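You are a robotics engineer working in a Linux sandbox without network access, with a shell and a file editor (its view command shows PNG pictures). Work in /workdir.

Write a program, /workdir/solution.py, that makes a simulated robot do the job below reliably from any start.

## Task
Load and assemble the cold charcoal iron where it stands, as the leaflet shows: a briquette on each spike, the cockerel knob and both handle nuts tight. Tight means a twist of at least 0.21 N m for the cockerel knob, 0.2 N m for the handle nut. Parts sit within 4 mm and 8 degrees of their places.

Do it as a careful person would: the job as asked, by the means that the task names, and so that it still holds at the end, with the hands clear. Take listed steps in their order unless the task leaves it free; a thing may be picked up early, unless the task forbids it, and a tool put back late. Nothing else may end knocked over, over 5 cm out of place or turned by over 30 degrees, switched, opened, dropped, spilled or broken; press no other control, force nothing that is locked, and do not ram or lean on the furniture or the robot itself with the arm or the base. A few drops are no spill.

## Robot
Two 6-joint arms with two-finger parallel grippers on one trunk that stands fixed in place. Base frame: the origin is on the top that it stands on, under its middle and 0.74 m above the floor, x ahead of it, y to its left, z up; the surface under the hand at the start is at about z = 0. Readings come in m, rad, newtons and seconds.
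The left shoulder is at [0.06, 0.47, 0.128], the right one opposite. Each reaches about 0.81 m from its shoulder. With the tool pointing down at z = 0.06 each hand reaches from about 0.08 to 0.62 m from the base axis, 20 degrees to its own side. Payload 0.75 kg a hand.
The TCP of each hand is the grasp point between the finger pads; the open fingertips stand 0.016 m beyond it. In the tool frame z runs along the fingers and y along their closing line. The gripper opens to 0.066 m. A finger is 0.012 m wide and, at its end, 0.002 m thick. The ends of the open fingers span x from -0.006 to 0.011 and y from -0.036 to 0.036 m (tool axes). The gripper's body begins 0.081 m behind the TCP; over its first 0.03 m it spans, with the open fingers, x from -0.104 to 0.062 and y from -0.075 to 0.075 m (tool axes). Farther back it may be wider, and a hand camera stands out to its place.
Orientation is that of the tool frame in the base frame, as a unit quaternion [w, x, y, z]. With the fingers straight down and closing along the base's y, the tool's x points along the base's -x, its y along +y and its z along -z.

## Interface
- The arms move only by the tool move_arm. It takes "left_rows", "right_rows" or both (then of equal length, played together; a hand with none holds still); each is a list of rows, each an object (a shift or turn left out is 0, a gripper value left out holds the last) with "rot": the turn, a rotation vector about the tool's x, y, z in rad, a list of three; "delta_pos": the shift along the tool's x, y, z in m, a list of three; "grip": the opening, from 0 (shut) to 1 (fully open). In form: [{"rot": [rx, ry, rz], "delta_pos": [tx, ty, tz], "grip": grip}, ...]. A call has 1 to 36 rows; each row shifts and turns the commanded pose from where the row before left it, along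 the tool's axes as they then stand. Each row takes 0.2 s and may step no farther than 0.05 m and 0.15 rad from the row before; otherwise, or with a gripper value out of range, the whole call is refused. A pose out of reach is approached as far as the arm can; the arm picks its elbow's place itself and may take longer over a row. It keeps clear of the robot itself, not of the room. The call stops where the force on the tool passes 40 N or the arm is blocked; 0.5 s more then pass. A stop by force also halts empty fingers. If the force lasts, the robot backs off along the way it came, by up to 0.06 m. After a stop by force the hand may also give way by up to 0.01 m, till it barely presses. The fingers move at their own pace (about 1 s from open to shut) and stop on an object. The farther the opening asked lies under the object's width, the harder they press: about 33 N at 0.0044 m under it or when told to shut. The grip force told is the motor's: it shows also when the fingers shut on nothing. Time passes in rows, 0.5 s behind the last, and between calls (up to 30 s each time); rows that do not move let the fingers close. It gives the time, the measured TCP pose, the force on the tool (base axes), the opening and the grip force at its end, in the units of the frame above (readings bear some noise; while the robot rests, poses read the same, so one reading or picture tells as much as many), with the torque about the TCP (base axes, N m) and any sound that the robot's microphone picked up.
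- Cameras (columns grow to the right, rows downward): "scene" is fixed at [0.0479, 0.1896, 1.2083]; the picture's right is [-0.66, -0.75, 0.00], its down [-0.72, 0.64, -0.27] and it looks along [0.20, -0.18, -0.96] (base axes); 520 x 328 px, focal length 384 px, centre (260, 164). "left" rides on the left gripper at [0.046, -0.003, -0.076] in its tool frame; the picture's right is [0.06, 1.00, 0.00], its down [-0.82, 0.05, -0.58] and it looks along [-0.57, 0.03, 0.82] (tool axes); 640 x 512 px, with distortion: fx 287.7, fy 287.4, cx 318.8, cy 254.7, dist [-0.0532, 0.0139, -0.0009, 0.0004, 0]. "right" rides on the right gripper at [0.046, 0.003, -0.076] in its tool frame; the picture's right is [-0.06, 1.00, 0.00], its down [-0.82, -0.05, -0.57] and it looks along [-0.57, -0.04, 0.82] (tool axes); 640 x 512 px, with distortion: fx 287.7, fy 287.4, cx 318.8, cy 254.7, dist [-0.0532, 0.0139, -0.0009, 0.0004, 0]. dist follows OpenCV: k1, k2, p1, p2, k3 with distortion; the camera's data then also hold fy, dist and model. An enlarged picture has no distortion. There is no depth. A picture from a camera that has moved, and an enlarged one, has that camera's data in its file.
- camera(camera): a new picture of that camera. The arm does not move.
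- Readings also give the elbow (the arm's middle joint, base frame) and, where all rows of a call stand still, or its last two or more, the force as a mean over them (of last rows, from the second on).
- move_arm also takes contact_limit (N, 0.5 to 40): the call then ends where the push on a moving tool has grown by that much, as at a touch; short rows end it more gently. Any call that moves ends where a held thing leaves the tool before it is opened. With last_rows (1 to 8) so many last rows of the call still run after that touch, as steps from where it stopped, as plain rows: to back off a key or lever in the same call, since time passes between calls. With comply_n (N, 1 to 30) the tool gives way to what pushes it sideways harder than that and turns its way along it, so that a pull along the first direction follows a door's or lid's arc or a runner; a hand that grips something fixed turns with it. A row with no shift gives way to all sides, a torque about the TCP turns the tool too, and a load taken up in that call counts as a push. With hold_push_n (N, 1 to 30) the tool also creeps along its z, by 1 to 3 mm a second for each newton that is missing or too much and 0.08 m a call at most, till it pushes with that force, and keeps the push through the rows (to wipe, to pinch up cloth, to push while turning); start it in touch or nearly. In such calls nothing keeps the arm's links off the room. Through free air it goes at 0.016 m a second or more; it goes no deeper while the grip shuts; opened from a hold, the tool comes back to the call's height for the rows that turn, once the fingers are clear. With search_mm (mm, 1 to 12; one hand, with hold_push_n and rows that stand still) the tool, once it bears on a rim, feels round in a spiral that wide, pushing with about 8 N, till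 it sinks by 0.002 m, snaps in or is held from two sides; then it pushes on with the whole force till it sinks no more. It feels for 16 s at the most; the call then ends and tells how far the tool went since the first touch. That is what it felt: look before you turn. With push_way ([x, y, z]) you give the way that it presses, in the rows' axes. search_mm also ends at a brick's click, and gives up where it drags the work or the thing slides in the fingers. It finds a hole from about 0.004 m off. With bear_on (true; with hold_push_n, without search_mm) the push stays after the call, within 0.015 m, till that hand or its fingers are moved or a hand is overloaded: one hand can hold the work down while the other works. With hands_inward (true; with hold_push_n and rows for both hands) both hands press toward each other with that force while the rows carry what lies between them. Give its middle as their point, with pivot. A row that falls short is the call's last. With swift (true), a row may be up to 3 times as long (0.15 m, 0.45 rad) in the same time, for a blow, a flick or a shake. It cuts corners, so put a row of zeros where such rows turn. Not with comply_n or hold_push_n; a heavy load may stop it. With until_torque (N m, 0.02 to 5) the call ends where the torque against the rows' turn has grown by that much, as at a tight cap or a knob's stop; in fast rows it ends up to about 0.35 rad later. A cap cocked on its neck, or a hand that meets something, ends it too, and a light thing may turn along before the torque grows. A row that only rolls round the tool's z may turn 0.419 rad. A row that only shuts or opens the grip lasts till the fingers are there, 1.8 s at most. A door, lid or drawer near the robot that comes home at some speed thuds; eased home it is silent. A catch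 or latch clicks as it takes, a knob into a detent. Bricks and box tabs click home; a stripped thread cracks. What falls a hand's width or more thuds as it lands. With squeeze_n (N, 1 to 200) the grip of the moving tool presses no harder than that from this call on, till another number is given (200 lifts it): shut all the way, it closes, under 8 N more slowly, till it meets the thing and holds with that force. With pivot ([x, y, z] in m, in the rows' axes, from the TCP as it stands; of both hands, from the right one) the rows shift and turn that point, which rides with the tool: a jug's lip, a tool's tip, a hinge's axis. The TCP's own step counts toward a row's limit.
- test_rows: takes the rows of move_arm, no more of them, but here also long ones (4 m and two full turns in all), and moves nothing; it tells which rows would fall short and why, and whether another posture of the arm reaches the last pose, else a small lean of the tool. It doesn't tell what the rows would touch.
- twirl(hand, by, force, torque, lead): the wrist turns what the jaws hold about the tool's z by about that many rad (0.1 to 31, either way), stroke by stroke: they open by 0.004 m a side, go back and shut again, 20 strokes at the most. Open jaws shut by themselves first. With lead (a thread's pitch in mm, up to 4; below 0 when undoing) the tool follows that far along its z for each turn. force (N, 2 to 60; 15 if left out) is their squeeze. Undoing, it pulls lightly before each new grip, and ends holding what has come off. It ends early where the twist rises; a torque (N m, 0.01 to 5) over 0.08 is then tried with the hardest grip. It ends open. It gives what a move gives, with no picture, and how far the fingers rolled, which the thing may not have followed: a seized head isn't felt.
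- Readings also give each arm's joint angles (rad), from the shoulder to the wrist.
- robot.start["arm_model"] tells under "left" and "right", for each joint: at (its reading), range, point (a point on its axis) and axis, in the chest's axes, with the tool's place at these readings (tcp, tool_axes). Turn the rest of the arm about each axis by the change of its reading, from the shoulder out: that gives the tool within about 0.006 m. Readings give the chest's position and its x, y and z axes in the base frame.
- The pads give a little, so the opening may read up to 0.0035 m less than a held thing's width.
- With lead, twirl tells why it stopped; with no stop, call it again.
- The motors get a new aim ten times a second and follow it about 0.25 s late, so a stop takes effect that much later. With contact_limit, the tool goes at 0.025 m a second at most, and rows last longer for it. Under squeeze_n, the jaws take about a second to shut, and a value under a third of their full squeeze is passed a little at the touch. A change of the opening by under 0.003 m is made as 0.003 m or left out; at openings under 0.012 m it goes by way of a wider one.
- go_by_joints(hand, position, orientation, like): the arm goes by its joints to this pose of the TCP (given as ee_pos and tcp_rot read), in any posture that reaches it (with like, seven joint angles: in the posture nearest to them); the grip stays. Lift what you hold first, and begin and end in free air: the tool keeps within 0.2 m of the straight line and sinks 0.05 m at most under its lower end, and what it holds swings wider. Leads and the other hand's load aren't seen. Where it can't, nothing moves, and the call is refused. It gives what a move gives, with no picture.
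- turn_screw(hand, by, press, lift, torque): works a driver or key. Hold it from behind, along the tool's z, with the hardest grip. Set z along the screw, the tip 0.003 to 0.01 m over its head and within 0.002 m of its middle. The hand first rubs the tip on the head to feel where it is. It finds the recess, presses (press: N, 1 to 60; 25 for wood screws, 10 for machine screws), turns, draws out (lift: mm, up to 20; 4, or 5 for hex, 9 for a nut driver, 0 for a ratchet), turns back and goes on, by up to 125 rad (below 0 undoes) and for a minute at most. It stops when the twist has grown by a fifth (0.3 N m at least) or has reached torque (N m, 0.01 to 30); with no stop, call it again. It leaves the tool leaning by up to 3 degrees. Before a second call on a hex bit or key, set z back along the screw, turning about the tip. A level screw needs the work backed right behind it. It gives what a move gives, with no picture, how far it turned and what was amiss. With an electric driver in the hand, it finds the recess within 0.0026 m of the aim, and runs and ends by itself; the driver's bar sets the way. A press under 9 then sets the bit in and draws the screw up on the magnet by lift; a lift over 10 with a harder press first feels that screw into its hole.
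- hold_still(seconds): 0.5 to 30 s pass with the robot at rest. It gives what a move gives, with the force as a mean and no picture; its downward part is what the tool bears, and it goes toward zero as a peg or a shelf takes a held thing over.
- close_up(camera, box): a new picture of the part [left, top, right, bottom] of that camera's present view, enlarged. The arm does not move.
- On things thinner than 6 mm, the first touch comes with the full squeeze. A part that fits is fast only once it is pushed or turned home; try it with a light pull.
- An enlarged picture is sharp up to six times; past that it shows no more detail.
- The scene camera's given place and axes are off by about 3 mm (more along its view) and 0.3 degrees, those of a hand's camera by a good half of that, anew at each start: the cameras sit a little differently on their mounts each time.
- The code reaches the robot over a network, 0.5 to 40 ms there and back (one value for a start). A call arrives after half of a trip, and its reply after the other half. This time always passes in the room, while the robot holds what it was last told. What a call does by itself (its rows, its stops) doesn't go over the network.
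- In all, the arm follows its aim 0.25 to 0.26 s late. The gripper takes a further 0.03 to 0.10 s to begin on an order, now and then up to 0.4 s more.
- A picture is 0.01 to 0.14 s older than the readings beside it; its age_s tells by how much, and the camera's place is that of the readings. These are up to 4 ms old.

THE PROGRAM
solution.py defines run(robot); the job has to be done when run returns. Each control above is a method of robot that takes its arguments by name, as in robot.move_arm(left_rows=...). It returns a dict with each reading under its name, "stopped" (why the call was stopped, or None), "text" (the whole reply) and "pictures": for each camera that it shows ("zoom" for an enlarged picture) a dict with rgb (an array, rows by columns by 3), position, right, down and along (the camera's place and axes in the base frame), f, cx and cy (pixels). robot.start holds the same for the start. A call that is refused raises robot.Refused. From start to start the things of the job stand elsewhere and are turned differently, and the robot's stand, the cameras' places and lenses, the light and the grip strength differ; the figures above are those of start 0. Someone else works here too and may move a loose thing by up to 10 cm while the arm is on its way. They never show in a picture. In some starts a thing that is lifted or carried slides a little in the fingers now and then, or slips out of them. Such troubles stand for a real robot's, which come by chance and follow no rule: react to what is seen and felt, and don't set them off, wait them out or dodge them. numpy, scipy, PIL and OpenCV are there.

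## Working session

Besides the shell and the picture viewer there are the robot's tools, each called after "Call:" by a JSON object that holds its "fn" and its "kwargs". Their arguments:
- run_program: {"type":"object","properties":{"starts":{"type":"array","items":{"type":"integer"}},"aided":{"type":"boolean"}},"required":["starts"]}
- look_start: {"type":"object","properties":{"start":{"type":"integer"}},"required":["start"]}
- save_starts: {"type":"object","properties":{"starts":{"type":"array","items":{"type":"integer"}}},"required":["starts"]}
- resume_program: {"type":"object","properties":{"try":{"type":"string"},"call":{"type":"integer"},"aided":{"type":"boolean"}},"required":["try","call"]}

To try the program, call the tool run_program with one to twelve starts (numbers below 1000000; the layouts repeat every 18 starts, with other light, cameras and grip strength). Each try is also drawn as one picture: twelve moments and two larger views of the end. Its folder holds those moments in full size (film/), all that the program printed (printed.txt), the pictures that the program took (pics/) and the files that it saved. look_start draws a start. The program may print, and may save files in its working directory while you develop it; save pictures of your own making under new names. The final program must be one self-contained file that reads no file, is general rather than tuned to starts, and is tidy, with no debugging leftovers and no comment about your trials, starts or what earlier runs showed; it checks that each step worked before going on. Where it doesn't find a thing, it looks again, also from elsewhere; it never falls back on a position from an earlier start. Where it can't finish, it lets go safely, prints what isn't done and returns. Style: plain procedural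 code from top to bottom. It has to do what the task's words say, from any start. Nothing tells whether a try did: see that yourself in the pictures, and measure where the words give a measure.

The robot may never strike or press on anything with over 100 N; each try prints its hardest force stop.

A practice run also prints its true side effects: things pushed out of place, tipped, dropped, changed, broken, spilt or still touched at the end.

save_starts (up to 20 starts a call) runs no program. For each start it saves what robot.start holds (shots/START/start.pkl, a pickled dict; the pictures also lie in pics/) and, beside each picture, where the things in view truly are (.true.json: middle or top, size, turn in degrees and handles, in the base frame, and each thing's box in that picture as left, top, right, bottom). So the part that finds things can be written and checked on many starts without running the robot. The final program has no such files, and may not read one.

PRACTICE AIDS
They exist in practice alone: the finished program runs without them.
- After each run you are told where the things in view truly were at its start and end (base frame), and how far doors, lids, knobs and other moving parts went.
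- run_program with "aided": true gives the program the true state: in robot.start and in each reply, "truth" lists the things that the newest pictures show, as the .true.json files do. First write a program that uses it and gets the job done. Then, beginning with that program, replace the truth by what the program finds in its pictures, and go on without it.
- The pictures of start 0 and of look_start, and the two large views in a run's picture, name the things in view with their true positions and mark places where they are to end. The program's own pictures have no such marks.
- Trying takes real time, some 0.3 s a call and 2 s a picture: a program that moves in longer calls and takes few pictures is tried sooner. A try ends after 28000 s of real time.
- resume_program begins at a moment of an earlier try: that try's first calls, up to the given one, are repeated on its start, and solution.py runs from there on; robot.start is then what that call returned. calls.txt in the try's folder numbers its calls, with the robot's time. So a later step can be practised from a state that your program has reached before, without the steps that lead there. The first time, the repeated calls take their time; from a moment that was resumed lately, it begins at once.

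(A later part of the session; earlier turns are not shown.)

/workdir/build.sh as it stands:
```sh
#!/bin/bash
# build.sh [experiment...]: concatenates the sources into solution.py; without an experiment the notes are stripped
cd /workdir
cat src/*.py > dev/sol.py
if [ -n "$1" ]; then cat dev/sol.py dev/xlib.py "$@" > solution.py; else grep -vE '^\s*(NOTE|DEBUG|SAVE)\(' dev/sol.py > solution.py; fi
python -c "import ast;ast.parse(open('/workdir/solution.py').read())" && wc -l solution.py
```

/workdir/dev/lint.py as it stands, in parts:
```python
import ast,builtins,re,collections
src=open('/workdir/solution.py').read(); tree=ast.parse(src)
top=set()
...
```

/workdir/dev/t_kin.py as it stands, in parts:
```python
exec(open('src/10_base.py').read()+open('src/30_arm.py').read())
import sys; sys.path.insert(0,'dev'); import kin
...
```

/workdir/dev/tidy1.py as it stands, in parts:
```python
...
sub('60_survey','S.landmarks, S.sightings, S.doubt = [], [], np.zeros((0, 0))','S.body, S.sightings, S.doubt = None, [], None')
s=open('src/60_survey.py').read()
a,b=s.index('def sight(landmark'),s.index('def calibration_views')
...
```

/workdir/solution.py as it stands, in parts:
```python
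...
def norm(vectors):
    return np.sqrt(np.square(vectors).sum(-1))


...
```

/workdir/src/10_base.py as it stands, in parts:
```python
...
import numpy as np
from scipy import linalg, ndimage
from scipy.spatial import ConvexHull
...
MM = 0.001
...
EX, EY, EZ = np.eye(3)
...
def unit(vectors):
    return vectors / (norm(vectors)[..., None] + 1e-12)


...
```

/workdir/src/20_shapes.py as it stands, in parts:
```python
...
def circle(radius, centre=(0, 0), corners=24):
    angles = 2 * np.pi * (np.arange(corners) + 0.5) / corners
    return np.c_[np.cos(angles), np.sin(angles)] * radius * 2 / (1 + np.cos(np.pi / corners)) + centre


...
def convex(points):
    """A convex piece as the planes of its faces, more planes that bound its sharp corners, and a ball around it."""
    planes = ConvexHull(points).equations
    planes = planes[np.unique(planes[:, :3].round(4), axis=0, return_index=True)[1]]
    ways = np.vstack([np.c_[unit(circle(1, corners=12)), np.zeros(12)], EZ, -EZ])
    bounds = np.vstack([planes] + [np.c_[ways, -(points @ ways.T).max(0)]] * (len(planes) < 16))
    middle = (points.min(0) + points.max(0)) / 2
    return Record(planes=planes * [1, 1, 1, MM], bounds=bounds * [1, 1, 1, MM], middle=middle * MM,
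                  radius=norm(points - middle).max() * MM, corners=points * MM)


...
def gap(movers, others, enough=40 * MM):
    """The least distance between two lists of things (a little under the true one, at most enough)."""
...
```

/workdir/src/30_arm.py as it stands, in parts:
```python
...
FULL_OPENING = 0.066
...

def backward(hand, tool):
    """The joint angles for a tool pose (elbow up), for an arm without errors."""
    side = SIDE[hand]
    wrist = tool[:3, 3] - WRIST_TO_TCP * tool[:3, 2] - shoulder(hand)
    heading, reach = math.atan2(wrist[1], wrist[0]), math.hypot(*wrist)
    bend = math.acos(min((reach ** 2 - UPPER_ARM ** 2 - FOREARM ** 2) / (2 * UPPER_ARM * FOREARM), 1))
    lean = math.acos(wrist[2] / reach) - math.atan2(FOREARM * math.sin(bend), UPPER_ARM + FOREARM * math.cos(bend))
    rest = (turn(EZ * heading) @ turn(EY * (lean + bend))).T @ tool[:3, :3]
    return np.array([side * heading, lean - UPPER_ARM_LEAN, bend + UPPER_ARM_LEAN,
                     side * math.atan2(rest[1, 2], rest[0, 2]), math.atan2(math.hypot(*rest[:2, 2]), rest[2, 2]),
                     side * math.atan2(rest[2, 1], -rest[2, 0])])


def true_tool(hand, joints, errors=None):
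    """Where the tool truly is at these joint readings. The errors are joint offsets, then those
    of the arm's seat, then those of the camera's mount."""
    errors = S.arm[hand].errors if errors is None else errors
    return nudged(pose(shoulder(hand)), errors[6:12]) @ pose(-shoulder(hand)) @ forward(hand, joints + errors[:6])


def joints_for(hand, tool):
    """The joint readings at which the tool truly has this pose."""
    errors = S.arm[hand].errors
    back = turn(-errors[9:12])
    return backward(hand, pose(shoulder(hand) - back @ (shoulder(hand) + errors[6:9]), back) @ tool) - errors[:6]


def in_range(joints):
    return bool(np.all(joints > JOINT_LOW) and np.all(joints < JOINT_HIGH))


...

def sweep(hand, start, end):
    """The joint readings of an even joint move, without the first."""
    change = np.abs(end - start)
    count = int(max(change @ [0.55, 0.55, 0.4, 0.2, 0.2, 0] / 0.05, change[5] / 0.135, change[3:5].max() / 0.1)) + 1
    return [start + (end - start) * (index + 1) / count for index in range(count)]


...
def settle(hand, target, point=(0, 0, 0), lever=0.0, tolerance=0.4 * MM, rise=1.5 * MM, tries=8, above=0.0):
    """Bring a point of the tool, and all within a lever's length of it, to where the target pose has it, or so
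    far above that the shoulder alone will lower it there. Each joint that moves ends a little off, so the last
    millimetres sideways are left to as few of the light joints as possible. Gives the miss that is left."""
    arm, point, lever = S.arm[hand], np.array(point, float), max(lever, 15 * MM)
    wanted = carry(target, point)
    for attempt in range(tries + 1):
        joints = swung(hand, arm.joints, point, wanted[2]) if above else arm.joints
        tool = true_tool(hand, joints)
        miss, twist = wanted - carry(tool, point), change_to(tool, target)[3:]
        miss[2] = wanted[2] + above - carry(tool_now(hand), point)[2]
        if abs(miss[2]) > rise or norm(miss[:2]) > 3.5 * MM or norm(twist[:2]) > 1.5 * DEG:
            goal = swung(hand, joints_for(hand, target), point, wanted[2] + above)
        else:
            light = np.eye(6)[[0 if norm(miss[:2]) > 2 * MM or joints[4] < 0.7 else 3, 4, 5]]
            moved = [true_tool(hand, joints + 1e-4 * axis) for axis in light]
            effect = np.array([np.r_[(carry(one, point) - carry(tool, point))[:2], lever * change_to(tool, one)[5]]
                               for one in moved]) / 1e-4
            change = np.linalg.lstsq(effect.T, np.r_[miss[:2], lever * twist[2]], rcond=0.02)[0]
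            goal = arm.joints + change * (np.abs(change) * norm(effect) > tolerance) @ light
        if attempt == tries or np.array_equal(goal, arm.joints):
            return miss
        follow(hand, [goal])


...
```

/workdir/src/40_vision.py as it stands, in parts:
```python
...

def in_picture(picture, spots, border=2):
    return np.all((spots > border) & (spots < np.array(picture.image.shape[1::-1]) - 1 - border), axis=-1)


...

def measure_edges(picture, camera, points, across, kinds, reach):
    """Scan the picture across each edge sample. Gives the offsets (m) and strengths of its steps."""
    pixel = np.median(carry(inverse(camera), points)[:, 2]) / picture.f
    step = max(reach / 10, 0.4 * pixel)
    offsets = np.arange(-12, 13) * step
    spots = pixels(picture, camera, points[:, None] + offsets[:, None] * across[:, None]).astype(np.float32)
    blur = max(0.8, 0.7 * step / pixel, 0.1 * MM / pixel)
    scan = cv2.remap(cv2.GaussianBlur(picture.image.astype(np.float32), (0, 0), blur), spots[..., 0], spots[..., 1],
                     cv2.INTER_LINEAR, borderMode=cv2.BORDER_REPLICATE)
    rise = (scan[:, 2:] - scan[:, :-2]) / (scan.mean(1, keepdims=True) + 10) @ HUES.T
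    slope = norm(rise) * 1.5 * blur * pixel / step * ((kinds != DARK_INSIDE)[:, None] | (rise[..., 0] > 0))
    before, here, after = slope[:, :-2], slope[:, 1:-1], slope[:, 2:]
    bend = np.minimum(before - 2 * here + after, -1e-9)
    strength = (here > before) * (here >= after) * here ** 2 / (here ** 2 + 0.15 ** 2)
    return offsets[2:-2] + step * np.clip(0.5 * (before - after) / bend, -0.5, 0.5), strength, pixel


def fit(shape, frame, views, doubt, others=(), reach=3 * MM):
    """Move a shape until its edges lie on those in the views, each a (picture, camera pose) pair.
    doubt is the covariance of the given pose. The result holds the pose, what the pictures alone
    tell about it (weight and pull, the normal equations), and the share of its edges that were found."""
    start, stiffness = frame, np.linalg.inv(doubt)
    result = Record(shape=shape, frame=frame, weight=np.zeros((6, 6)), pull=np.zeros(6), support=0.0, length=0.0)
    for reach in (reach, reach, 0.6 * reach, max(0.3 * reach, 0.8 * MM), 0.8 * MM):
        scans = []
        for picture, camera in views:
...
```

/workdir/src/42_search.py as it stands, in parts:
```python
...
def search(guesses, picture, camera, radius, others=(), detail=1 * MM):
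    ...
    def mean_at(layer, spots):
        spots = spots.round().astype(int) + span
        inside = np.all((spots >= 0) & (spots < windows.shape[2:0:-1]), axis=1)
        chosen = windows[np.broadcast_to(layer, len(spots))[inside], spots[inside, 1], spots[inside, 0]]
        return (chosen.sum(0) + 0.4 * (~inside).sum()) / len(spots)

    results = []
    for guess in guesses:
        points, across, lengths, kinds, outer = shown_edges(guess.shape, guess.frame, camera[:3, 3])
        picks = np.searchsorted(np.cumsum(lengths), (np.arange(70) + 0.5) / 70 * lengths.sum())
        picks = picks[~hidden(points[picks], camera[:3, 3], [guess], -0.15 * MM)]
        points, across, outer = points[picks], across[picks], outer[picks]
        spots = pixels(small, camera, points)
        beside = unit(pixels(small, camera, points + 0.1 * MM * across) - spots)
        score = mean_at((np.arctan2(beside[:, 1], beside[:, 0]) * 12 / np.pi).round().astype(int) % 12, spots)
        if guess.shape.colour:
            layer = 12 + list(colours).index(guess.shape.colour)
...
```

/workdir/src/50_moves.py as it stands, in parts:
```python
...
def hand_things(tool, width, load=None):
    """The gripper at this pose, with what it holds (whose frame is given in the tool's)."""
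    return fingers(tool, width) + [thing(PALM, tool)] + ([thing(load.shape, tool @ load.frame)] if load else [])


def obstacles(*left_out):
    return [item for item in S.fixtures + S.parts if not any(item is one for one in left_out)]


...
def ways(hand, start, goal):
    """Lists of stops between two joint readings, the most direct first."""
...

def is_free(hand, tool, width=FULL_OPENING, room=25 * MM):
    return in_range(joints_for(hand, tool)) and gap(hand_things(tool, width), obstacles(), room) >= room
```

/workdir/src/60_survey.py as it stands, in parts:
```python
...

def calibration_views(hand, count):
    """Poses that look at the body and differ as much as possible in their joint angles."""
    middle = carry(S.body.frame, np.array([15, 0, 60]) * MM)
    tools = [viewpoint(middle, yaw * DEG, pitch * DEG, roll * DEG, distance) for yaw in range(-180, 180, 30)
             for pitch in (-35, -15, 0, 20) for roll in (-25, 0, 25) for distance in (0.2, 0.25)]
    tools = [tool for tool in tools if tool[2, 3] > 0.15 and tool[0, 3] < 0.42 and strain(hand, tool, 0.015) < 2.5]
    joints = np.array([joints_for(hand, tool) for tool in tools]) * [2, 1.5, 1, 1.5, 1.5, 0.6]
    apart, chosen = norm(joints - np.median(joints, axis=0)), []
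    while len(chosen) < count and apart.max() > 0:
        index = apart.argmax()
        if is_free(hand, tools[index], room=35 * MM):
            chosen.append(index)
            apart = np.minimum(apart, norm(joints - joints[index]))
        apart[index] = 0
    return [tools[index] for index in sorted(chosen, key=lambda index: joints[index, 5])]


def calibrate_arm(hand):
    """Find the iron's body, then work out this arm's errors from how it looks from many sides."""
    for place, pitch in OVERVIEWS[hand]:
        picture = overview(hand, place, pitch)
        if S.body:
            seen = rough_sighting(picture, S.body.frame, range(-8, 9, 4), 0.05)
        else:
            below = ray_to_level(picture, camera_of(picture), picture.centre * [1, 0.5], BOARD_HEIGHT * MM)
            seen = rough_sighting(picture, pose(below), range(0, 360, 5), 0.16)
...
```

```bash
cd /workdir && cp -r src bak9 && python - <<'EOF'
import re,glob
def sub(path, old, new, count=1):
    s=open(path).read()
    assert old in s, (path, old)
    s=s.replace(old,new) if count==0 else s.replace(old,new,count)
    open(path,'w').write(s)
sub('src/10_base.py','from scipy import linalg, ndimage','from scipy import linalg')
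# convex
sub('src/20_shapes.py','''    ways = np.vstack([np.c_[unit(circle(1, corners=12)), np.zeros(12)], EZ, -EZ])
    bounds = np.vstack([planes] + [np.c_[ways, -(points @ ways.T).max(0)]] * (len(planes) < 16))''','''    normals = np.vstack([np.c_[unit(circle(1, corners=12)), np.zeros(12)], EZ, -EZ])
    bounds = np.vstack([planes] + [np.c_[normals, -(points @ normals.T).max(0)]] * (len(planes) < 16))''')
# backward
s=open('src/30_arm.py').read()
a=s.index('def backward'); b=s.index('def true_tool')
s=s[:a]+re.sub(r'\bbend\b','elbow',s[a:b])+s[b:]
open('src/30_arm.py','w').write(s)
for p in glob.glob('src/*.py'):
    s=open(p).read()
    s2=s.replace('sweep(hand, ','sweep(')
    s2=re.sub(r'\brise=', 'leeway=', s2)
    s2=s2.replace('abs(miss[2]) > rise or','abs(miss[2]) > leeway or')
    if s2!=s: open(p,'w').write(s2)
s=open('src/40_vision.py').read()
a=s.index('def measure_edges'); b=s.index('def fit(')
t=re.sub(r'\bbend\b','curve',s[a:b]); t=re.sub(r'\brise\b','jump',t)
s=s[:a]+t+s[b:]
s=s.replace('''def in_picture(picture, spots, border=2):
    return np.all((spots > border) & (spots < np.array(picture.image.shape[1::-1]) - 1 - border), axis=-1)''','''def in_picture(picture, spots):
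    return np.all((spots > 2) & (spots < np.array(picture.image.shape[1::-1]) - 3), axis=-1)''')
open('src/40_vision.py','w').write(s)
sub('src/42_search.py','points, across, lengths, kinds, outer = shown_edges','points, across, lengths, _, outer = shown_edges')
s=open('src/60_survey.py').read()
a=s.index('def calibration_views'); b=s.index('def calibrate_arm')
s=s[:a]+re.sub(r'\bapart\b','novelty',s[a:b])+s[b:]
open('src/60_survey.py','w').write(s)
sub('src/50_moves.py','''def is_free(hand, tool, width=FULL_OPENING, room=25 * MM):
    return in_range(joints_for(hand, tool)) and gap(hand_things(tool, width), obstacles(), room) >= room''','''def is_free(hand, tool, room=25 * MM):
    return in_range(joints_for(hand, tool)) and gap(hand_things(tool, FULL_OPENING), obstacles(), room) >= room''')
EOF
tail -c 120 src/10_base.py | cat -A | tail -5; head -c 100 src/20_shapes.py | cat -A | head -4; grep -n "is_free(\|leeway\|sweep(" src/*.py dev/x*.py | head -40
```

```text
amera's side."""$
    return pose(place, turn(EZ * yaw) @ np.diag([-1.0, 1, -1]) @ turn(EY * pitch) @ turn(EX * roll))$
$
$
$
$
# ---------------------------------------------------------------- shapes (their measures are in msrc/30_arm.py:125:def sweep(start, end):
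src/30_arm.py:144:def settle(hand, target, point=(0, 0, 0), lever=0.0, tolerance=0.4 * MM, leeway=1.5 * MM, tries=8, above=0.0):
src/30_arm.py:155:        if abs(miss[2]) > leeway or norm(miss[:2]) > 3.5 * MM or norm(twist[:2]) > 1.5 * DEG:
src/50_moves.py:57:                for joints in sweep(start, end)] or [goal]
src/50_moves.py:89:def is_free(hand, tool, room=25 * MM):
src/60_survey.py:58:        if is_free(hand, tools[index], room=35 * MM):
src/80_handle.py:70:        reached += sweep(reached[-1] if reached else now, raised(hand, now, start[2, 3] + height))
src/80_handle.py:90:    settle(hand, shifted(tool, EZ * 25 * MM), PAD, tolerance=1 * MM, leeway=20 * MM, tries=2)
src/80_handle.py:92:    miss = settle(hand, tool, PAD, tolerance=0.6 * MM, leeway=1.2 * MM, tries=4)
src/80_handle.py:244:        settle(hand, shifted(tool, EZ * step.depth), tip, part.shape.radius * large, leeway=3.5 * MM, above=6 * MM)
src/85_screw.py:12:    return follow(hand, sweep(joints, np.r_[joints[:5], angle]), **options)
src/85_screw.py:69:    settle(hand, around(hand, part, place), PAD, tolerance=0.7 * MM, leeway=2 * MM, tries=4)
src/85_screw.py:123:    settle(hand, around(hand, part, part.frame[:3, 3] + EZ * 12 * MM), PAD, tolerance=0.7 * MM, leeway=4 * MM, tries=3)
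src/85_screw.py:125:    settle(hand, around(hand, part, part.frame[:3, 3]), PAD, tolerance=0.7 * MM, leeway=2 * MM, tries=4)
src/88_recover.py:22:        if cost < np.inf and len(chosen) < 2 and is_new and is_free(hand, tool):
dev/x1.py:8:    r=follow(h,sweep(h,S.arm[h].joints,q))
dev/x10.py:5:    r=follow(h,sweep(h,S.arm[h].joints,q),rest=3)
dev/x2.py:11:        r=follow(h,sweep(h,S.arm[h].joints,q),rest=2)
dev/x6.py:3:    return follow(hand,sweep(hand,j,g),**k)
dev/x7.py:3:    return follow(hand,sweep(hand,j,g),**k)
```

```bash
cd /workdir && cat > dev/norm.py <<'EOF'
import re
s=open('/workdir/solution.py').read()
s=re.sub(r'\n+(# -{20,})', r'\n\n\n\1', s)
s=re.sub(r'\n{4,}', '\n\n\n', s)
open('/workdir/solution.py','w').write(s.rstrip('\n')+'\n')
EOF
sed -i 's#^python -c "import ast#python dev/norm.py; python -c "import ast#' build.sh && ./build.sh && python dev/lint.py; awk 'length>120{print FILENAME": "FNR}' solution.py; python -m pyflakes solution.py 2>&1 | head; grep -nE "NOTE|DEBUG|SAVE|truth|open\(" solution.py; export OMP_NUM_THREADS=1; time python -c "
import importlib.util
sp=importlib.util.spec_from_file_location('s','/workdir/solution.py'); m=importlib.util.module_from_spec(sp); sp.loader.exec_module(m); print('ok')"; cat dev/te.py | head -40; cat dev/te4.py
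```

```text
2014 solution.py
unused top: ['run']
unread fields set()
python3.13: No module named pyflakes
ok
from l import *
from td import load_pics
import sol
def pics(run):
    n,st=rd(run,'ck_s.pkl')
    for k,v in st.items(): setattr(S,k,v)
    P=[]
    calls=[int(l.split()[0]) for l in open('runs/%s/calls.txt'%run) if 'close_up' in l]
    for k,f in zip(calls,sorted(glob.glob('runs/%s/pics/*_zoom.json'%run),key=lambda f:int(f.split('/')[-1].split('_')[0]))):
        if k>n: break
        d=json.load(open(f)); d['rgb']=cv2.imread(f[:-4]+'png')[...,::-1].copy(); d['k']=k; P.append(d)
    P.sort(key=lambda d:d['k']); out=[]; h='right'; wide=[]
    for i,d in enumerate(P):
        if i+3<len(P) and all(P[i+j]['k']==d['k']+j for j in (1,2,3)) and d['f']<400:
            h='right' if len(wide)<5 else 'left'; S.arm[h].width=0.066
            g=[make_picture(h,x) for x in P[i:i+4]]; wide.append(g[0]); out+=g
    return wide,out
if __name__=='__main__':
    ims=[]
    for run in sys.argv[1:]:
        wide,P=pics(run); guess=S.body.frame@pose(np.array([-502,55,-8])*MM)
        t=thing(TRAY,guess); V=[p for p in wide if p.hand=='left']
        for p in V: ims.append(cv2.resize(draw(p,[t]),None,fx=.5,fy=.5))
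    sheet(ims,'tmp/a.png',4,1,['']*len(ims))
from te import *
def truth(k):
    T={}
    for f in glob.glob('shots/%d/pics/*.true.json'%(k%18)):
        d=json.load(open(f))
        for t in (d if isinstance(d,list) else d.get('things',d)):
            if 'centre' in t: T[(t['name'],tuple(t['centre']))]=t
    return list(T)
for run in sys.argv[1:]:
    wide,P=pics(run); t0=time.time(); old=S.parts; S.parts=[]; S.fixtures=S.fixtures[:2]
    S.board=find_fixture(BOARD,(10,35,0),wide); l=find_fixture(LEAFLET,(10,215,-8),wide); t=find_fixture(TRAY,(-500,55,-8),wide)
    for ls in (.84,.77): detect(P,ls)
    T=truth(int(run.split('start')[1])); out=[]
    for p in S.parts:
        c=carry(p.frame,p.shape.middle); d=min([norm(np.array(x[1])[:2]-c[:2]) for x in T if p.shape.name in x[0]],default=9)
        o=min([norm(q.frame[:3,3]-p.frame[:3,3]) for q in old if q.shape is p.shape],default=9)
        if d>.008 or o>.003: out.append('%s truth %.0f old %.0f'%(p.shape.name,d*1000,o*1000))
    print(run,'%.2f %.2f %.2f'%(S.board.support,l.support,t.support),'missing',[(s.name,missing(s)) for s,_ in STOCK if missing(s)],out,'%.0fs'%(time.time()-t0),flush=True)
real	0m0.837s
user	0m0.661s
sys	0m0.069s
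```

Call:
{"fn": "run_program", "kwargs": {"starts": [112,113,114,115,116,117,118,119,120,121,122,123]}}

```text
start 112: the program ran to its end; ended at 1647 s after 1004 calls; force stops 0; side effects: none; picture: runs/037_start112/film.png
truly, at the start (base frame, m): fire grate middle [0.231, 0.204, 0.033], turned -124.0 degrees; charcoal briquette middle [0.158, -0.231, 0.021], turned -101.0 degrees; charcoal briquette middle [0.184, -0.381, 0.012], turned 88.0 degrees; charcoal briquette middle [0.256, -0.288, 0.029], turned 47.0 degrees; charcoal briquette middle [0.503, -0.28, 0.029], turned -99.0 degrees; charcoal briquette middle [0.298, -0.375, 0.029], turned -10.0 degrees; charcoal briquette middle [0.116, -0.288, 0.021], turned 104.0 degrees; iron lid middle [0.422, 0.177, 0.056], turned -90.0 degrees; handle post middle [0.504, -0.05, 0.036], turned -42.0 degrees; handle post middle [0.458, -0.24, 0.036], turned 13.0 degrees; wooden handle middle [0.421, -0.382, 0.018], turned 38.0 degrees; cockerel knob middle [0.514, 0.08, 0.015], turned 98.0 degrees; handle nut middle [0.44, -0.171, 0.016], turned -102.0 degrees; handle nut middle [0.318, -0.427, 0.016], turned 109.0 degrees; teal t-shirt middle [0.389, 0.459, 0.036], its own corners (two of the hem, then the upper outer ends) [[0.385, 0.538, 0.005], [0.393, 0.466, 0.005], [0.291, 0.41, 0.005], [0.466, 0.514, 0.005]], the middle of its top edge [0.366, 0.375, 0.009], 21% lying open; washing tray middle [0.38, 0.462, 0.03], turned -90.0 degrees
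truly, at the end (base frame, m): iron lid middle [0.324, -0.06, 0.122], turned -91.0 degrees; handle post middle [0.323, -0.1, 0.104], turned -39.0 degrees; handle post middle [0.324, 0.017, 0.104], turned 67.0 degrees; wooden handle middle [0.323, -0.042, 0.142], turned 89.0 degrees; cockerel knob middle [0.321, -0.149, 0.099], turned -136.0 degrees; handle nut middle [0.323, -0.099, 0.16], turned 109.0 degrees; handle nut middle [0.325, 0.016, 0.16], turned -23.0 degrees; teal t-shirt middle [0.389, 0.459, 0.036], its own corners (two of the hem, then the upper outer ends) [[0.385, 0.538, 0.005], [0.393, 0.466, 0.005], [0.291, 0.41, 0.005], [0.466, 0.514, 0.005]], the middle of its top edge [0.366, 0.375, 0.009], 21% lying open; washing tray middle [0.38, 0.462, 0.03], turned -90.0 degrees; leaflet middle [0.443, 0.832, 0.453], turned -90.0 degrees
rear nut: stopped in row 7 (left hand): the held thing left the tool; the commanded pose is now the measured one
The iron is loaded and assembled.
cockerel knob: tightened with 0.31 N m
rear nut: tightened with 0.31 N m
front nut: tightened with 0.29 N m

start 113: the program ran to its end; ended at 1330 s after 844 calls; force stops 0; side effects: none; picture: runs/037_start113/film.png
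truly, at the start (base frame, m): fire grate middle [0.249, 0.206, 0.033], turned -36.0 degrees; charcoal briquette middle [0.278, -0.417, 0.029], turned 79.0 degrees; charcoal briquette middle [0.333, -0.403, 0.029], turned -86.0 degrees; charcoal briquette middle [0.277, -0.358, 0.029], turned 148.0 degrees; charcoal briquette middle [0.49, -0.39, 0.029], turned 5.0 degrees; charcoal briquette middle [0.29, -0.277, 0.029], turned 35.0 degrees; charcoal briquette middle [0.219, -0.295, 0.029], turned -126.0 degrees; iron lid middle [0.422, 0.177, 0.056], turned -90.0 degrees; handle post middle [0.413, -0.127, 0.036], turned 57.0 degrees; handle post middle [0.407, -0.062, 0.036], turned -37.0 degrees; wooden handle middle [0.385, -0.285, 0.018], turned -90.0 degrees; cockerel knob middle [0.463, -0.157, 0.018], turned -88.0 degrees; handle nut middle [0.488, -0.104, 0.016], turned -122.0 degrees; handle nut middle [0.432, -0.414, 0.016], turned -16.0 degrees; charcoal iron body middle [0.325, -0.058, 0.049], turned -90.0 degrees; beige work board middle [0.36, -0.05, 0.011], turned -90.0 degrees
truly, at the end (base frame, m): fire grate middle [0.323, -0.045, 0.045], turned -91.0 degrees; charcoal briquette middle [0.301, 0.012, 0.05], turned -31.0 degrees; iron lid middle [0.323, -0.06, 0.122], turned -91.0 degrees; handle post middle [0.324, 0.016, 0.104], turned 30.0 degrees; handle post middle [0.323, -0.1, 0.104], turned 28.0 degrees; wooden handle middle [0.324, -0.041, 0.142], turned -91.0 degrees; cockerel knob middle [0.322, -0.149, 0.099], turned -57.0 degrees; handle nut middle [0.324, 0.016, 0.16], turned -116.0 degrees; handle nut middle [0.323, -0.1, 0.16], turned 25.0 degrees; teal t-shirt middle [0.389, 0.459, 0.036], its own corners (two of the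 hem, then the upper outer ends) [[0.385, 0.538, 0.005], [0.393, 0.466, 0.005], [0.291, 0.41, 0.005], [0.466, 0.514, 0.005]], the middle of its top edge [0.366, 0.375, 0.009], 21% lying open; washing tray middle [0.38, 0.462, 0.03], turned -90.0 degrees
The iron is loaded and assembled.
cockerel knob: tightened with 0.32 N m
rear nut: tightened with 0.30 N m
front nut: tightened with 0.31 N m

start 114: the program ran to its end; ended at 1356 s after 881 calls; force stops 0; side effects: none; picture: runs/037_start114/film.png
truly, at the start (base frame, m): fire grate middle [0.295, 0.226, 0.033], turned 93.0 degrees; charcoal briquette middle [0.25, -0.225, 0.029], turned -90.0 degrees; charcoal briquette middle [0.25, -0.283, 0.029], turned -90.0 degrees; charcoal briquette middle [0.309, -0.365, 0.029], turned -3.0 degrees; charcoal briquette middle [0.31, -0.225, 0.029], turned -90.0 degrees; charcoal briquette middle [0.253, -0.401, 0.029], turned 34.0 degrees; charcoal briquette middle [0.166, -0.333, 0.021], turned 173.0 degrees; iron lid middle [0.422, 0.177, 0.056], turned -90.0 degrees; handle post middle [0.408, -0.157, 0.036], turned -171.0 degrees; handle post middle [0.495, -0.185, 0.036], turned 2.0 degrees; wooden handle middle [0.402, -0.32, 0.018], turned -96.0 degrees; cockerel knob middle [0.484, -0.142, 0.018], turned -46.0 degrees; handle nut middle [0.45, 0.013, 0.016], turned -20.0 degrees; handle nut middle [0.532, -0.324, 0.013], turned 90.0 degrees; charcoal iron body middle [0.325, -0.058, 0.049], turned -90.0 degrees; beige work board middle [0.36, -0.05, 0.011], turned -90.0 degrees
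truly, at the end (base frame, m): fire grate middle [0.324, -0.042, 0.045], turned -90.0 degrees; charcoal briquette middle [0.301, -0.071, 0.05], turned -151.0 degrees; charcoal briquette middle [0.348, -0.027, 0.05], turned -151.0 degrees; iron lid middle [0.324, -0.06, 0.122], turned -90.0 degrees; handle post middle [0.323, -0.1, 0.104], turned -153.0 degrees; handle post middle [0.324, 0.016, 0.104], turned 33.0 degrees; wooden handle middle [0.324, -0.042, 0.142], turned -91.0 degrees; cockerel knob middle [0.322, -0.149, 0.099], turned -108.0 degrees; handle nut middle [0.324, 0.016, 0.16], turned 39.0 degrees; handle nut middle [0.323, -0.1, 0.16], turned 154.0 degrees; teal t-shirt middle [0.389, 0.459, 0.036], its own corners (two of the hem, then the upper outer ends) [[0.385, 0.538, 0.005], [0.393, 0.466, 0.005], [0.291, 0.41, 0.005], [0.466, 0.514, 0.005]], the middle of its top edge [0.366, 0.375, 0.009], 21% lying open; washing tray middle [0.38, 0.462, 0.03], turned -90.0 degrees; leaflet middle [0.443, 0.832, 0.453], turned -90.0 degrees
briquette 4: stopped in row 3 (right hand): the held thing left the tool; the commanded pose is now the measured one
The iron is loaded and assembled.
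cockerel knob: tightened with 0.31 N m
rear nut: tightened with 0.30 N m
front nut: tightened with 0.30 N m

start 115: the program ran to its end; ended at 1364 s after 845 calls; force stops 0; side effects: none; picture: runs/037_start115/film.png
truly, at the start (base frame, m): fire grate middle [0.248, 0.236, 0.033], turned -64.0 degrees; charcoal briquette middle [0.245, -0.422, 0.029], turned 33.0 degrees; charcoal briquette middle [0.306, -0.352, 0.029], turned 45.0 degrees; charcoal briquette middle [0.13, -0.284, 0.021], turned -156.0 degrees; charcoal briquette middle [0.489, -0.364, 0.029], turned 127.0 degrees; charcoal briquette middle [0.281, -0.276, 0.029], turned -11.0 degrees; charcoal briquette middle [0.247, -0.349, 0.029], turned 180.0 degrees; iron lid middle [0.422, 0.177, 0.056], turned -90.0 degrees; handle post middle [0.407, -0.006, 0.036], turned 90.0 degrees; handle post middle [0.47, -0.14, 0.036], turned -163.0 degrees; wooden handle middle [0.433, -0.278, 0.018], turned 179.0 degrees; cockerel knob middle [0.484, -0.008, 0.018], turned -10.0 degrees; handle nut middle [0.478, -0.22, 0.016], turned -73.0 degrees; handle nut middle [0.433, -0.347, 0.016], turned 79.0 degrees; teal t-shirt middle [0.389, 0.459, 0.036], its own corners (two of the hem, then the upper outer ends) [[0.385, 0.538, 0.005], [0.393, 0.466, 0.005], [0.291, 0.41, 0.005], [0.466, 0.514, 0.005]], the middle of its top edge [0.366, 0.375, 0.009], 21% lying open; washing tray middle [0.38, 0.462, 0.03], turned -90.0 degrees
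truly, at the end (base frame, m): iron lid middle [0.323, -0.058, 0.122], turned -90.0 degrees; handle post middle [0.322, -0.098, 0.104], turned 33.0 degrees; handle post middle [0.323, 0.018, 0.104], turned -139.0 degrees; wooden handle middle [0.323, -0.039, 0.142], turned -91.0 degrees; cockerel knob middle [0.322, -0.148, 0.099], turned -108.0 degrees; handle nut middle [0.323, 0.018, 0.16], turned -28.0 degrees; handle nut middle [0.322, -0.098, 0.16], turned 90.0 degrees; teal t-shirt middle [0.389, 0.459, 0.036], its own corners (two of the hem, then the upper outer ends) [[0.385, 0.538, 0.005], [0.393, 0.466, 0.005], [0.291, 0.41, 0.005], [0.466, 0.514, 0.005]], the middle of its top edge [0.366, 0.375, 0.009], 21% lying open; washing tray middle [0.38, 0.462, 0.03], turned -90.0 degrees
The iron is loaded and assembled.
cockerel knob: tightened with 0.34 N m
rear nut: tightened with 0.31 N m
front nut: tightened with 0.32 N m

start 116: the program ran to its end; ended at 1577 s after 930 calls; force stops 0; side effects: none; picture: runs/037_start116/film.png
truly, at the start (base frame, m): fire grate middle [0.231, 0.22, 0.033], turned -119.0 degrees; charcoal briquette middle [0.25, -0.225, 0.029], turned -90.0 degrees; charcoal briquette middle [0.345, -0.284, 0.029], turned 145.0 degrees; charcoal briquette middle [0.274, -0.284, 0.029], turned -158.0 degrees; charcoal briquette middle [0.418, -0.27, 0.029], turned -131.0 degrees; charcoal briquette middle [0.171, -0.338, 0.012], turned 59.0 degrees; charcoal briquette middle [0.329, -0.361, 0.029], turned -134.0 degrees; iron lid middle [0.422, 0.177, 0.056], turned -90.0 degrees; handle post middle [0.452, -0.018, 0.036], turned -27.0 degrees; handle post middle [0.393, -0.206, 0.036], turned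 173.0 degrees; wooden handle middle [0.435, -0.416, 0.018], turned -81.0 degrees; cockerel knob middle [0.508, -0.031, 0.013], turned -75.0 degrees; handle nut middle [0.437, -0.167, 0.016], turned -162.0 degrees; handle nut middle [0.527, -0.31, 0.013], turned -83.0 degrees; charcoal iron body middle [0.325, -0.059, 0.049], turned -90.0 degrees; beige work board middle [0.36, -0.05, 0.011], turned -90.0 degrees
truly, at the end (base frame, m): fire grate middle [0.322, -0.043, 0.045], turned -91.0 degrees; charcoal briquette middle [0.299, -0.029, 0.05], turned -151.0 degrees; charcoal briquette middle [0.344, -0.071, 0.05], turned 89.0 degrees; charcoal briquette middle [0.346, 0.012, 0.05], turned -91.0 degrees; iron lid middle [0.321, -0.058, 0.122], turned -91.0 degrees; handle post middle [0.323, 0.018, 0.104], turned -25.0 degrees; handle post middle [0.32, -0.098, 0.104], turned -168.0 degrees; wooden handle middle [0.32, -0.039, 0.142], turned 89.0 degrees; cockerel knob middle [0.321, -0.149, 0.099], turned -101.0 degrees; handle nut middle [0.323, 0.018, 0.16], turned 99.0 degrees; handle nut middle [0.32, -0.098, 0.16], turned -52.0 degrees; teal t-shirt middle [0.389, 0.459, 0.036], its own corners (two of the hem, then the upper outer ends) [[0.385, 0.538, 0.005], [0.393, 0.466, 0.005], [0.291, 0.41, 0.005], [0.466, 0.514, 0.005]], the middle of its top edge [0.366, 0.375, 0.009], 21% lying open; washing tray middle [0.38, 0.462, 0.03], turned -90.0 degrees
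briquette 2: stopped in row 1 (right hand): the held thing left the tool; the commanded pose is now the measured one
The iron is loaded and assembled.
cockerel knob: tightened with 0.32 N m
rear nut: tightened with 0.31 N m
front nut: tightened with 0.31 N m

start 117: the program ran to its end; ended at 1413 s after 882 calls; force stops 0; side effects: none; picture: runs/037_start117/film.png
truly, at the start (base frame, m): fire grate middle [0.28, 0.213, 0.033], turned -90.0 degrees; charcoal briquette middle [0.182, -0.274, 0.012], turned 60.0 degrees; charcoal briquette middle [0.31, -0.385, 0.029], turned 40.0 degrees; charcoal briquette middle [0.232, -0.364, 0.029], turned -163.0 degrees; charcoal briquette middle [0.31, -0.225, 0.029], turned -90.0 degrees; charcoal briquette middle [0.289, -0.281, 0.029], turned -169.0 degrees; charcoal briquette middle [0.132, -0.278, 0.021], turned 24.0 degrees; iron lid middle [0.422, 0.177, 0.056], turned -90.0 degrees; handle post middle [0.38, -0.23, 0.036], turned 80.0 degrees; handle post middle [0.436, -0.234, 0.036], turned 81.0 degrees; wooden handle middle [0.427, -0.399, 0.018], turned 136.0 degrees; cockerel knob middle [0.487, -0.015, 0.018], turned -39.0 degrees; handle nut middle [0.485, -0.255, 0.016], turned -157.0 degrees; handle nut middle [0.375, -0.286, 0.016], turned 159.0 degrees; teal t-shirt middle [0.389, 0.459, 0.036], its own corners (two of the hem, then the upper outer ends) [[0.385, 0.538, 0.005], [0.393, 0.466, 0.005], [0.291, 0.41, 0.005], [0.466, 0.514, 0.005]], the middle of its top edge [0.366, 0.375, 0.009], 21% lying open; washing tray middle [0.38, 0.462, 0.03], turned -90.0 degrees
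truly, at the end (base frame, m): fire grate middle [0.324, -0.044, 0.045], turned -91.0 degrees; iron lid middle [0.323, -0.059, 0.122], turned -90.0 degrees; handle post middle [0.324, 0.018, 0.104], turned 104.0 degrees; handle post middle [0.323, -0.098, 0.104], turned 105.0 degrees; wooden handle middle [0.324, -0.04, 0.142], turned -91.0 degrees; cockerel knob middle [0.323, -0.147, 0.099], turned 90.0 degrees; handle nut middle [0.323, -0.098, 0.16], turned -163.0 degrees; handle nut middle [0.324, 0.018, 0.16], turned -77.0 degrees; teal t-shirt middle [0.389, 0.459, 0.036], its own corners (two of the hem, then the upper outer ends) [[0.385, 0.538, 0.005], [0.393, 0.466, 0.005], [0.291, 0.41, 0.005], [0.466, 0.514, 0.005]], the middle of its top edge [0.366, 0.375, 0.009], 21% lying open; washing tray middle [0.38, 0.462, 0.03], turned -90.0 degrees
handle: stopped in row 1 (right hand): the held thing left the tool; the commanded pose is now the measured one
The iron is loaded and assembled.
cockerel knob: tightened with 0.33 N m
rear nut: tightened with 0.32 N m
front nut: tightened with 0.32 N m

start 118: the program ran to its end; ended at 1451 s after 842 calls; force stops 0; side effects: none; picture: runs/037_start118/film.png
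truly, at the start (base frame, m): fire grate middle [0.187, 0.289, 0.033], turned 116.0 degrees; charcoal briquette middle [0.127, -0.152, 0.012], turned 93.0 degrees; charcoal briquette middle [0.132, -0.318, 0.021], turned -27.0 degrees; charcoal briquette middle [0.291, -0.341, 0.029], turned 12.0 degrees; charcoal briquette middle [0.496, -0.286, 0.012], turned -118.0 degrees; charcoal briquette middle [0.22, -0.352, 0.029], turned 141.0 degrees; charcoal briquette middle [0.283, -0.26, 0.029], turned -139.0 degrees; iron lid middle [0.372, 0.227, 0.056], turned -90.0 degrees; handle post middle [0.43, -0.173, 0.036], turned 66.0 degrees; handle post middle [0.388, -0.106, 0.036], turned -45.0 degrees; wooden handle middle [0.436, -0.248, 0.018], turned 1.0 degrees; cockerel knob middle [0.428, 0.031, 0.018], turned 77.0 degrees; handle nut middle [0.437, -0.128, 0.016], turned -84.0 degrees; handle nut middle [0.387, -0.327, 0.016], turned -142.0 degrees; charcoal iron body middle [0.275, -0.008, 0.049], turned -90.0 degrees; beige work board middle [0.31, 0.0, 0.011], turned -90.0 degrees
truly, at the end (base frame, m): fire grate middle [0.273, 0.008, 0.045], turned -91.0 degrees; charcoal briquette middle [0.295, -0.021, 0.05], turned 89.0 degrees; charcoal briquette middle [0.296, 0.065, 0.05], turned -91.0 degrees; iron lid middle [0.271, -0.009, 0.122], turned -91.0 degrees; handle post middle [0.271, -0.049, 0.104], turned 96.0 degrees; handle post middle [0.272, 0.067, 0.104], turned -64.0 degrees; wooden handle middle [0.271, 0.008, 0.142], turned -91.0 degrees; cockerel knob middle [0.272, -0.099, 0.099], turned 34.0 degrees; handle nut middle [0.273, 0.067, 0.16], turned 136.0 degrees; handle nut middle [0.271, -0.049, 0.16], turned -106.0 degrees;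 teal t-shirt middle [0.339, 0.509, 0.036], its own corners (two of the hem, then the upper outer ends) [[0.335, 0.588, 0.005], [0.343, 0.516, 0.005], [0.241, 0.46, 0.005], [0.416, 0.564, 0.005]], the middle of its top edge [0.316, 0.425, 0.009], 21% lying open; washing tray middle [0.33, 0.512, 0.03], turned -90.0 degrees
The iron is loaded and assembled.
cockerel knob: tightened with 0.32 N m
rear nut: tightened with 0.33 N m
front nut: tightened with 0.34 N m

start 119: the program ran to its end; ended at 1428 s after 900 calls; force stops 0; side effects: none; picture: runs/037_start119/film.png
truly, at the start (base frame, m): fire grate middle [0.244, 0.233, 0.033], turned -67.0 degrees; charcoal briquette middle [0.143, -0.229, 0.021], turned 176.0 degrees; charcoal briquette middle [0.25, -0.283, 0.029], turned -90.0 degrees; charcoal briquette middle [0.272, -0.323, 0.029], turned 85.0 degrees; charcoal briquette middle [0.356, -0.41, 0.029], turned 131.0 degrees; charcoal briquette middle [0.34, -0.305, 0.029], turned 88.0 degrees; charcoal briquette middle [0.215, -0.395, 0.029], turned -110.0 degrees; iron lid middle [0.422, 0.177, 0.056], turned -90.0 degrees; handle post middle [0.492, -0.065, 0.036], turned -38.0 degrees; handle post middle [0.411, -0.178, 0.036], turned -168.0 degrees; wooden handle middle [0.385, -0.285, 0.018], turned -90.0 degrees; cockerel knob middle [0.418, -0.107, 0.018], turned -69.0 degrees; handle nut middle [0.503, -0.121, 0.016], turned 87.0 degrees; handle nut middle [0.494, -0.35, 0.016], turned 133.0 degrees; teal t-shirt middle [0.389, 0.459, 0.036], its own corners (two of the hem, then the upper outer ends) [[0.385, 0.538, 0.005], [0.393, 0.466, 0.005], [0.291, 0.41, 0.005], [0.466, 0.514, 0.005]], the middle of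 its top edge [0.366, 0.375, 0.009], 21% lying open; washing tray middle [0.38, 0.462, 0.03], turned -90.0 degrees
truly, at the end (base frame, m): fire grate middle [0.321, -0.042, 0.045], turned -91.0 degrees; iron lid middle [0.323, -0.06, 0.121], turned -90.0 degrees; handle post middle [0.322, -0.099, 0.104], turned -30.0 degrees; handle post middle [0.323, 0.017, 0.104], turned -160.0 degrees; wooden handle middle [0.322, -0.042, 0.142], turned -91.0 degrees; cockerel knob middle [0.322, -0.148, 0.099], turned 51.0 degrees; handle nut middle [0.323, 0.017, 0.16], turned -140.0 degrees; handle nut middle [0.322, -0.099, 0.16], turned -165.0 degrees; teal t-shirt middle [0.389, 0.459, 0.036], its own corners (two of the hem, then the upper outer ends) [[0.385, 0.538, 0.005], [0.393, 0.466, 0.005], [0.291, 0.41, 0.005], [0.466, 0.514, 0.005]], the middle of its top edge [0.366, 0.375, 0.009], 21% lying open; washing tray middle [0.38, 0.462, 0.03], turned -90.0 degrees
lid: stopped in row 4 (left hand): the held thing left the tool; the commanded pose is now the measured one
cockerel knob: stopped in row 22 (right hand): the held thing left the tool; the commanded pose is now the measured one
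The iron is loaded and assembled.
cockerel knob: tightened with 0.31 N m
rear nut: tightened with 0.34 N m
front nut: tightened with 0.35 N m

start 120: the program ran to its end; ended at 1440 s after 848 calls; force stops 0; side effects: none; picture: runs/037_start120/film.png
truly, at the start (base frame, m): fire grate middle [0.188, 0.304, 0.029], turned -6.0 degrees; charcoal briquette middle [0.133, -0.208, 0.012], turned 86.0 degrees; charcoal briquette middle [0.213, -0.348, 0.029], turned -179.0 degrees; charcoal briquette middle [0.233, -0.296, 0.029], turned -20.0 degrees; charcoal briquette middle [0.26, -0.175, 0.029], turned -90.0 degrees; charcoal briquette middle [0.061, -0.305, 0.021], turned 7.0 degrees; charcoal briquette middle [0.161, -0.336, 0.029], turned 95.0 degrees; iron lid middle [0.372, 0.227, 0.056], turned -90.0 degrees; handle post middle [0.455, 0.201, 0.036], turned 154.0 degrees; handle post middle [0.441, -0.138, 0.036], turned 119.0 degrees; wooden handle middle [0.399, -0.221, 0.018], turned -25.0 degrees; cockerel knob middle [0.423, 0.085, 0.018], turned 91.0 degrees; handle nut middle [0.431, -0.081, 0.016], turned -59.0 degrees; handle nut middle [0.442, -0.312, 0.016], turned 43.0 degrees; charcoal iron body middle [0.275, -0.008, 0.049], turned -90.0 degrees; beige work board middle [0.31, 0.0, 0.011], turned -90.0 degrees
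truly, at the end (base frame, m): fire grate middle [0.273, 0.005, 0.045], turned -91.0 degrees; charcoal briquette middle [0.25, 0.062, 0.05], turned -31.0 degrees; iron lid middle [0.272, -0.01, 0.122], turned -91.0 degrees; handle post middle [0.274, 0.067, 0.104], turned 127.0 degrees; handle post middle [0.272, -0.05, 0.104], turned 135.0 degrees; wooden handle middle [0.272, 0.008, 0.142], turned 89.0 degrees; cockerel knob middle [0.271, -0.099, 0.099], turned 34.0 degrees; handle nut middle [0.274, 0.066, 0.16], turned -69.0 degrees; handle nut middle [0.272, -0.05, 0.16], turned 141.0 degrees; washing tray middle [0.33, 0.512, 0.03], turned -90.0 degrees
The iron is loaded and assembled.
cockerel knob: tightened with 0.34 N m
rear nut: tightened with 0.32 N m
front nut: tightened with 0.31 N m

start 121: the program ran to its end; ended at 1450 s after 895 calls; force stops 0; side effects: none; picture: runs/037_start121/film.png
truly, at the start (base frame, m): fire grate middle [0.256, 0.196, 0.033], turned 119.0 degrees; charcoal briquette middle [0.25, -0.225, 0.029], turned -90.0 degrees; charcoal briquette middle [0.095, -0.279, 0.021], turned -17.0 degrees; charcoal briquette middle [0.175, -0.295, 0.021], turned -139.0 degrees; charcoal briquette middle [0.31, -0.225, 0.029], turned -90.0 degrees; charcoal briquette middle [0.268, -0.298, 0.029], turned 64.0 degrees; charcoal briquette middle [0.215, -0.388, 0.029], turned -160.0 degrees; iron lid middle [0.422, 0.177, 0.056], turned -90.0 degrees; handle post middle [0.485, -0.214, 0.036], turned -51.0 degrees; handle post middle [0.411, -0.153, 0.036], turned 123.0 degrees; wooden handle middle [0.385, -0.285, 0.018], turned -90.0 degrees; cockerel knob middle [0.472, 0.03, 0.018], turned 148.0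 degrees; handle nut middle [0.475, -0.146, 0.016], turned -102.0 degrees; handle nut middle [0.433, -0.36, 0.016], turned 79.0 degrees; teal t-shirt middle [0.389, 0.459, 0.036], its own corners (two of the hem, then the upper outer ends) [[0.385, 0.538, 0.005], [0.393, 0.466, 0.005], [0.291, 0.41, 0.005], [0.466, 0.514, 0.005]], the middle of its top edge [0.366, 0.375, 0.009], 21% lying open; washing tray middle [0.38, 0.462, 0.03], turned -90.0 degrees
truly, at the end (base frame, m): iron lid middle [0.324, -0.06, 0.122], turned -91.0 degrees; handle post middle [0.324, 0.017, 0.104], turned -18.0 degrees; handle post middle [0.323, -0.1, 0.104], turned 134.0 degrees; wooden handle middle [0.323, -0.041, 0.142], turned -91.0 degrees; cockerel knob middle [0.321, -0.148, 0.099], turned 161.0 degrees; handle nut middle [0.324, 0.017, 0.16], turned 161.0 degrees; handle nut middle [0.323, -0.099, 0.16], turned 62.0 degrees; teal t-shirt middle [0.389, 0.459, 0.036], its own corners (two of the hem, then the upper outer ends) [[0.385, 0.538, 0.005], [0.393, 0.466, 0.005], [0.291, 0.41, 0.005], [0.466, 0.514, 0.005]], the middle of its top edge [0.366, 0.375, 0.009], 21% lying open; washing tray middle [0.38, 0.462, 0.03], turned -90.0 degrees
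briquette 3: stopped in row 3 (right hand): the held thing left the tool; the commanded pose is now the measured one
The iron is loaded and assembled.
cockerel knob: tightened with 0.32 N m
rear nut: tightened with 0.32 N m
front nut: tightened with 0.30 N m

start 122: the program ran to its end; ended at 1536 s after 943 calls; force stops 0; side effects: none; picture: runs/037_start122/film.png
truly, at the start (base frame, m): fire grate middle [0.216, 0.259, 0.029], turned 176.0 degrees; charcoal briquette middle [0.223, -0.226, 0.029], turned -180.0 degrees; charcoal briquette middle [0.226, -0.304, 0.029], turned 58.0 degrees; charcoal briquette middle [0.172, -0.33, 0.021], turned 153.0 degrees; charcoal briquette middle [0.31, -0.225, 0.029], turned -90.0 degrees; charcoal briquette middle [0.291, -0.348, 0.029], turned 169.0 degrees; charcoal briquette middle [0.245, -0.352, 0.029], turned 10.0 degrees; iron lid middle [0.422, 0.177, 0.056], turned -90.0 degrees; handle post middle [0.531, 0.087, 0.027], turned 125.0 degrees; handle post middle [0.435, -0.094, 0.036], turned -56.0 degrees; wooden handle middle [0.43, -0.281, 0.018], turned -1.0 degrees; cockerel knob middle [0.438, -0.17, 0.018], turned 73.0 degrees; handle nut middle [0.506, -0.208, 0.016], turned -22.0 degrees; handle nut middle [0.354, -0.41, 0.016], turned 152.0 degrees; charcoal iron body middle [0.325, -0.058, 0.049], turned -90.0 degrees; beige work board middle [0.36, -0.05, 0.011], turned -90.0 degrees
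truly, at the end (base frame, m): fire grate middle [0.323, -0.042, 0.045], turned -91.0 degrees; charcoal briquette middle [0.347, 0.012, 0.05], turned 149.0 degrees; charcoal briquette middle [0.301, 0.015, 0.05], turned -31.0 degrees; iron lid middle [0.323, -0.059, 0.122], turned -90.0 degrees; handle post middle [0.322, -0.098, 0.104], turned 86.0 degrees; handle post middle [0.324, 0.017, 0.104], turned -74.0 degrees; wooden handle middle [0.322, -0.04, 0.142], turned 89.0 degrees; cockerel knob middle [0.321, -0.148, 0.099], turned -97.0 degrees; handle nut middle [0.323, 0.018, 0.16], turned -59.0 degrees; handle nut middle [0.322, -0.098, 0.16], turned -34.0 degrees; teal t-shirt middle [0.389, 0.459, 0.036], its own corners (two of the hem, then the upper outer ends) [[0.385, 0.538, 0.005], [0.393, 0.466, 0.005], [0.291, 0.41, 0.005], [0.466, 0.514, 0.005]], the middle of its top edge [0.366, 0.375, 0.009], 21% lying open; washing tray middle [0.38, 0.462, 0.03], turned -90.0 degrees
The iron is loaded and assembled.
cockerel knob: tightened with 0.28 N m
rear nut: tightened with 0.31 N m
front nut: tightened with 0.31 N m

start 123: the program ran to its end; ended at 489 s after 341 calls; force stops 8, the hardest at 40 N; side effects: none; picture: runs/037_start123/film.png
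truly, at the start (base frame, m): fire grate middle [0.226, 0.237, 0.033], turned 131.0 degrees; charcoal briquette middle [0.231, -0.233, 0.029], turned -145.0 degrees; charcoal briquette middle [0.094, -0.312, 0.021], turned 145.0 degrees; charcoal briquette middle [0.178, -0.398, 0.012], turned 52.0 degrees; charcoal briquette middle [0.31, -0.225, 0.029], turned -90.0 degrees; charcoal briquette middle [0.341, -0.405, 0.029], turned -159.0 degrees; charcoal briquette middle [0.272, -0.369, 0.029], turned -93.0 degrees; iron lid middle [0.422, 0.177, 0.056], turned -90.0 degrees; handle post middle [0.481, -0.181, 0.036], turned -64.0 degrees; handle post middle [0.436, -0.206, 0.036], turned -104.0 degrees; wooden handle middle [0.385, -0.285, 0.018], turned -90.0 degrees; cockerel knob middle [0.512, -0.045, 0.015], turned 86.0 degrees; handle nut middle [0.439, -0.25, 0.016], turned 52.0 degrees; handle nut middle [0.475, -0.403, 0.016], turned -141.0 degrees; teal t-shirt middle [0.389, 0.459, 0.036], its own corners (two of the hem, then the upper outer ends) [[0.385, 0.538, 0.005], [0.393, 0.466, 0.005], [0.291, 0.41, 0.005], [0.466, 0.514, 0.005]], the middle of its top edge [0.366, 0.375, 0.009], 21% lying open; washing tray middle [0.38, 0.462, 0.03], turned -90.0 degrees
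truly, at the end (base frame, m): fire grate middle [0.327, -0.043, 0.045], turned -90.0 degrees; charcoal briquette middle [0.305, -0.028, 0.05], turned 150.0 degrees; charcoal briquette middle [0.304, 0.014, 0.05], turned 30.0 degrees; charcoal briquette middle [0.349, -0.073, 0.05], turned 78.0 degrees; charcoal briquette middle [0.35, 0.013, 0.05], turned -150.0 degrees; charcoal briquette middle [0.304, -0.071, 0.05], turned -150.0 degrees; charcoal briquette middle [0.349, -0.031, 0.05], turned -90.0 degrees; iron lid middle [0.435, 0.024, 0.079], turned -85.0 degrees; handle post middle [0.481, -0.181, 0.035], turned -64.0 degrees; handle post middle [0.436, -0.206, 0.035], turned -104.0 degrees; wooden handle middle [0.385, -0.285, 0.018], turned -90.0 degrees; cockerel knob middle [0.512, -0.045, 0.015], turned 87.0 degrees; handle nut middle [0.439, -0.25, 0.016], turned 52.0 degrees; handle nut middle [0.475, -0.403, 0.016], turned -141.0 degrees; teal t-shirt middle [0.389, 0.459, 0.036], its own corners (two of the hem, then the upper outer ends) [[0.385, 0.538, 0.005], [0.393, 0.466, 0.005], [0.291, 0.41, 0.005], [0.466, 0.514, 0.005]], the middle of its top edge [0.366, 0.375, 0.009], 21% lying open; washing tray middle [0.38, 0.462, 0.03], turned -90.0 degrees
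lid: stopped in row 3 (left hand): the force on the tool passed its limit at 40 N (the readings are from after the stop); the commanded pose is now the measured one
lid: stopped in row 4 (left hand): the force on the tool passed its limit at 40 N (the readings are from after the stop); the commanded pose is now the measured one
lid: stopped in row 4 (left hand): the force on the tool passed its limit at 40 N (the readings are from after the stop); the commanded pose is now the measured one
lid: stopped in row 4 (left hand): the force on the tool passed its limit at 40 N (the readings are from after the stop); the commanded pose is now the measured one
lid: stopped in row 4 (left hand): the force on the tool passed its limit at 40 N (the readings are from after the stop); the commanded pose is now the measured one
lid: stopped in row 3 (left hand): the force on the tool passed its limit at 40 N (the readings are from after the stop); the commanded pose is now the measured one
lid: stopped in row 4 (left hand): the force on the tool passed its limit at 40 N (the readings are from after the stop); the commanded pose is now the measured one
lid: stopped in row 8 (left hand): the held thing left the tool; the commanded pose is now the measured one
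Giving up: the lid could not be fitted
Not done: lid, cockerel knob, rear post, front post, handle, rear nut, front nut
```

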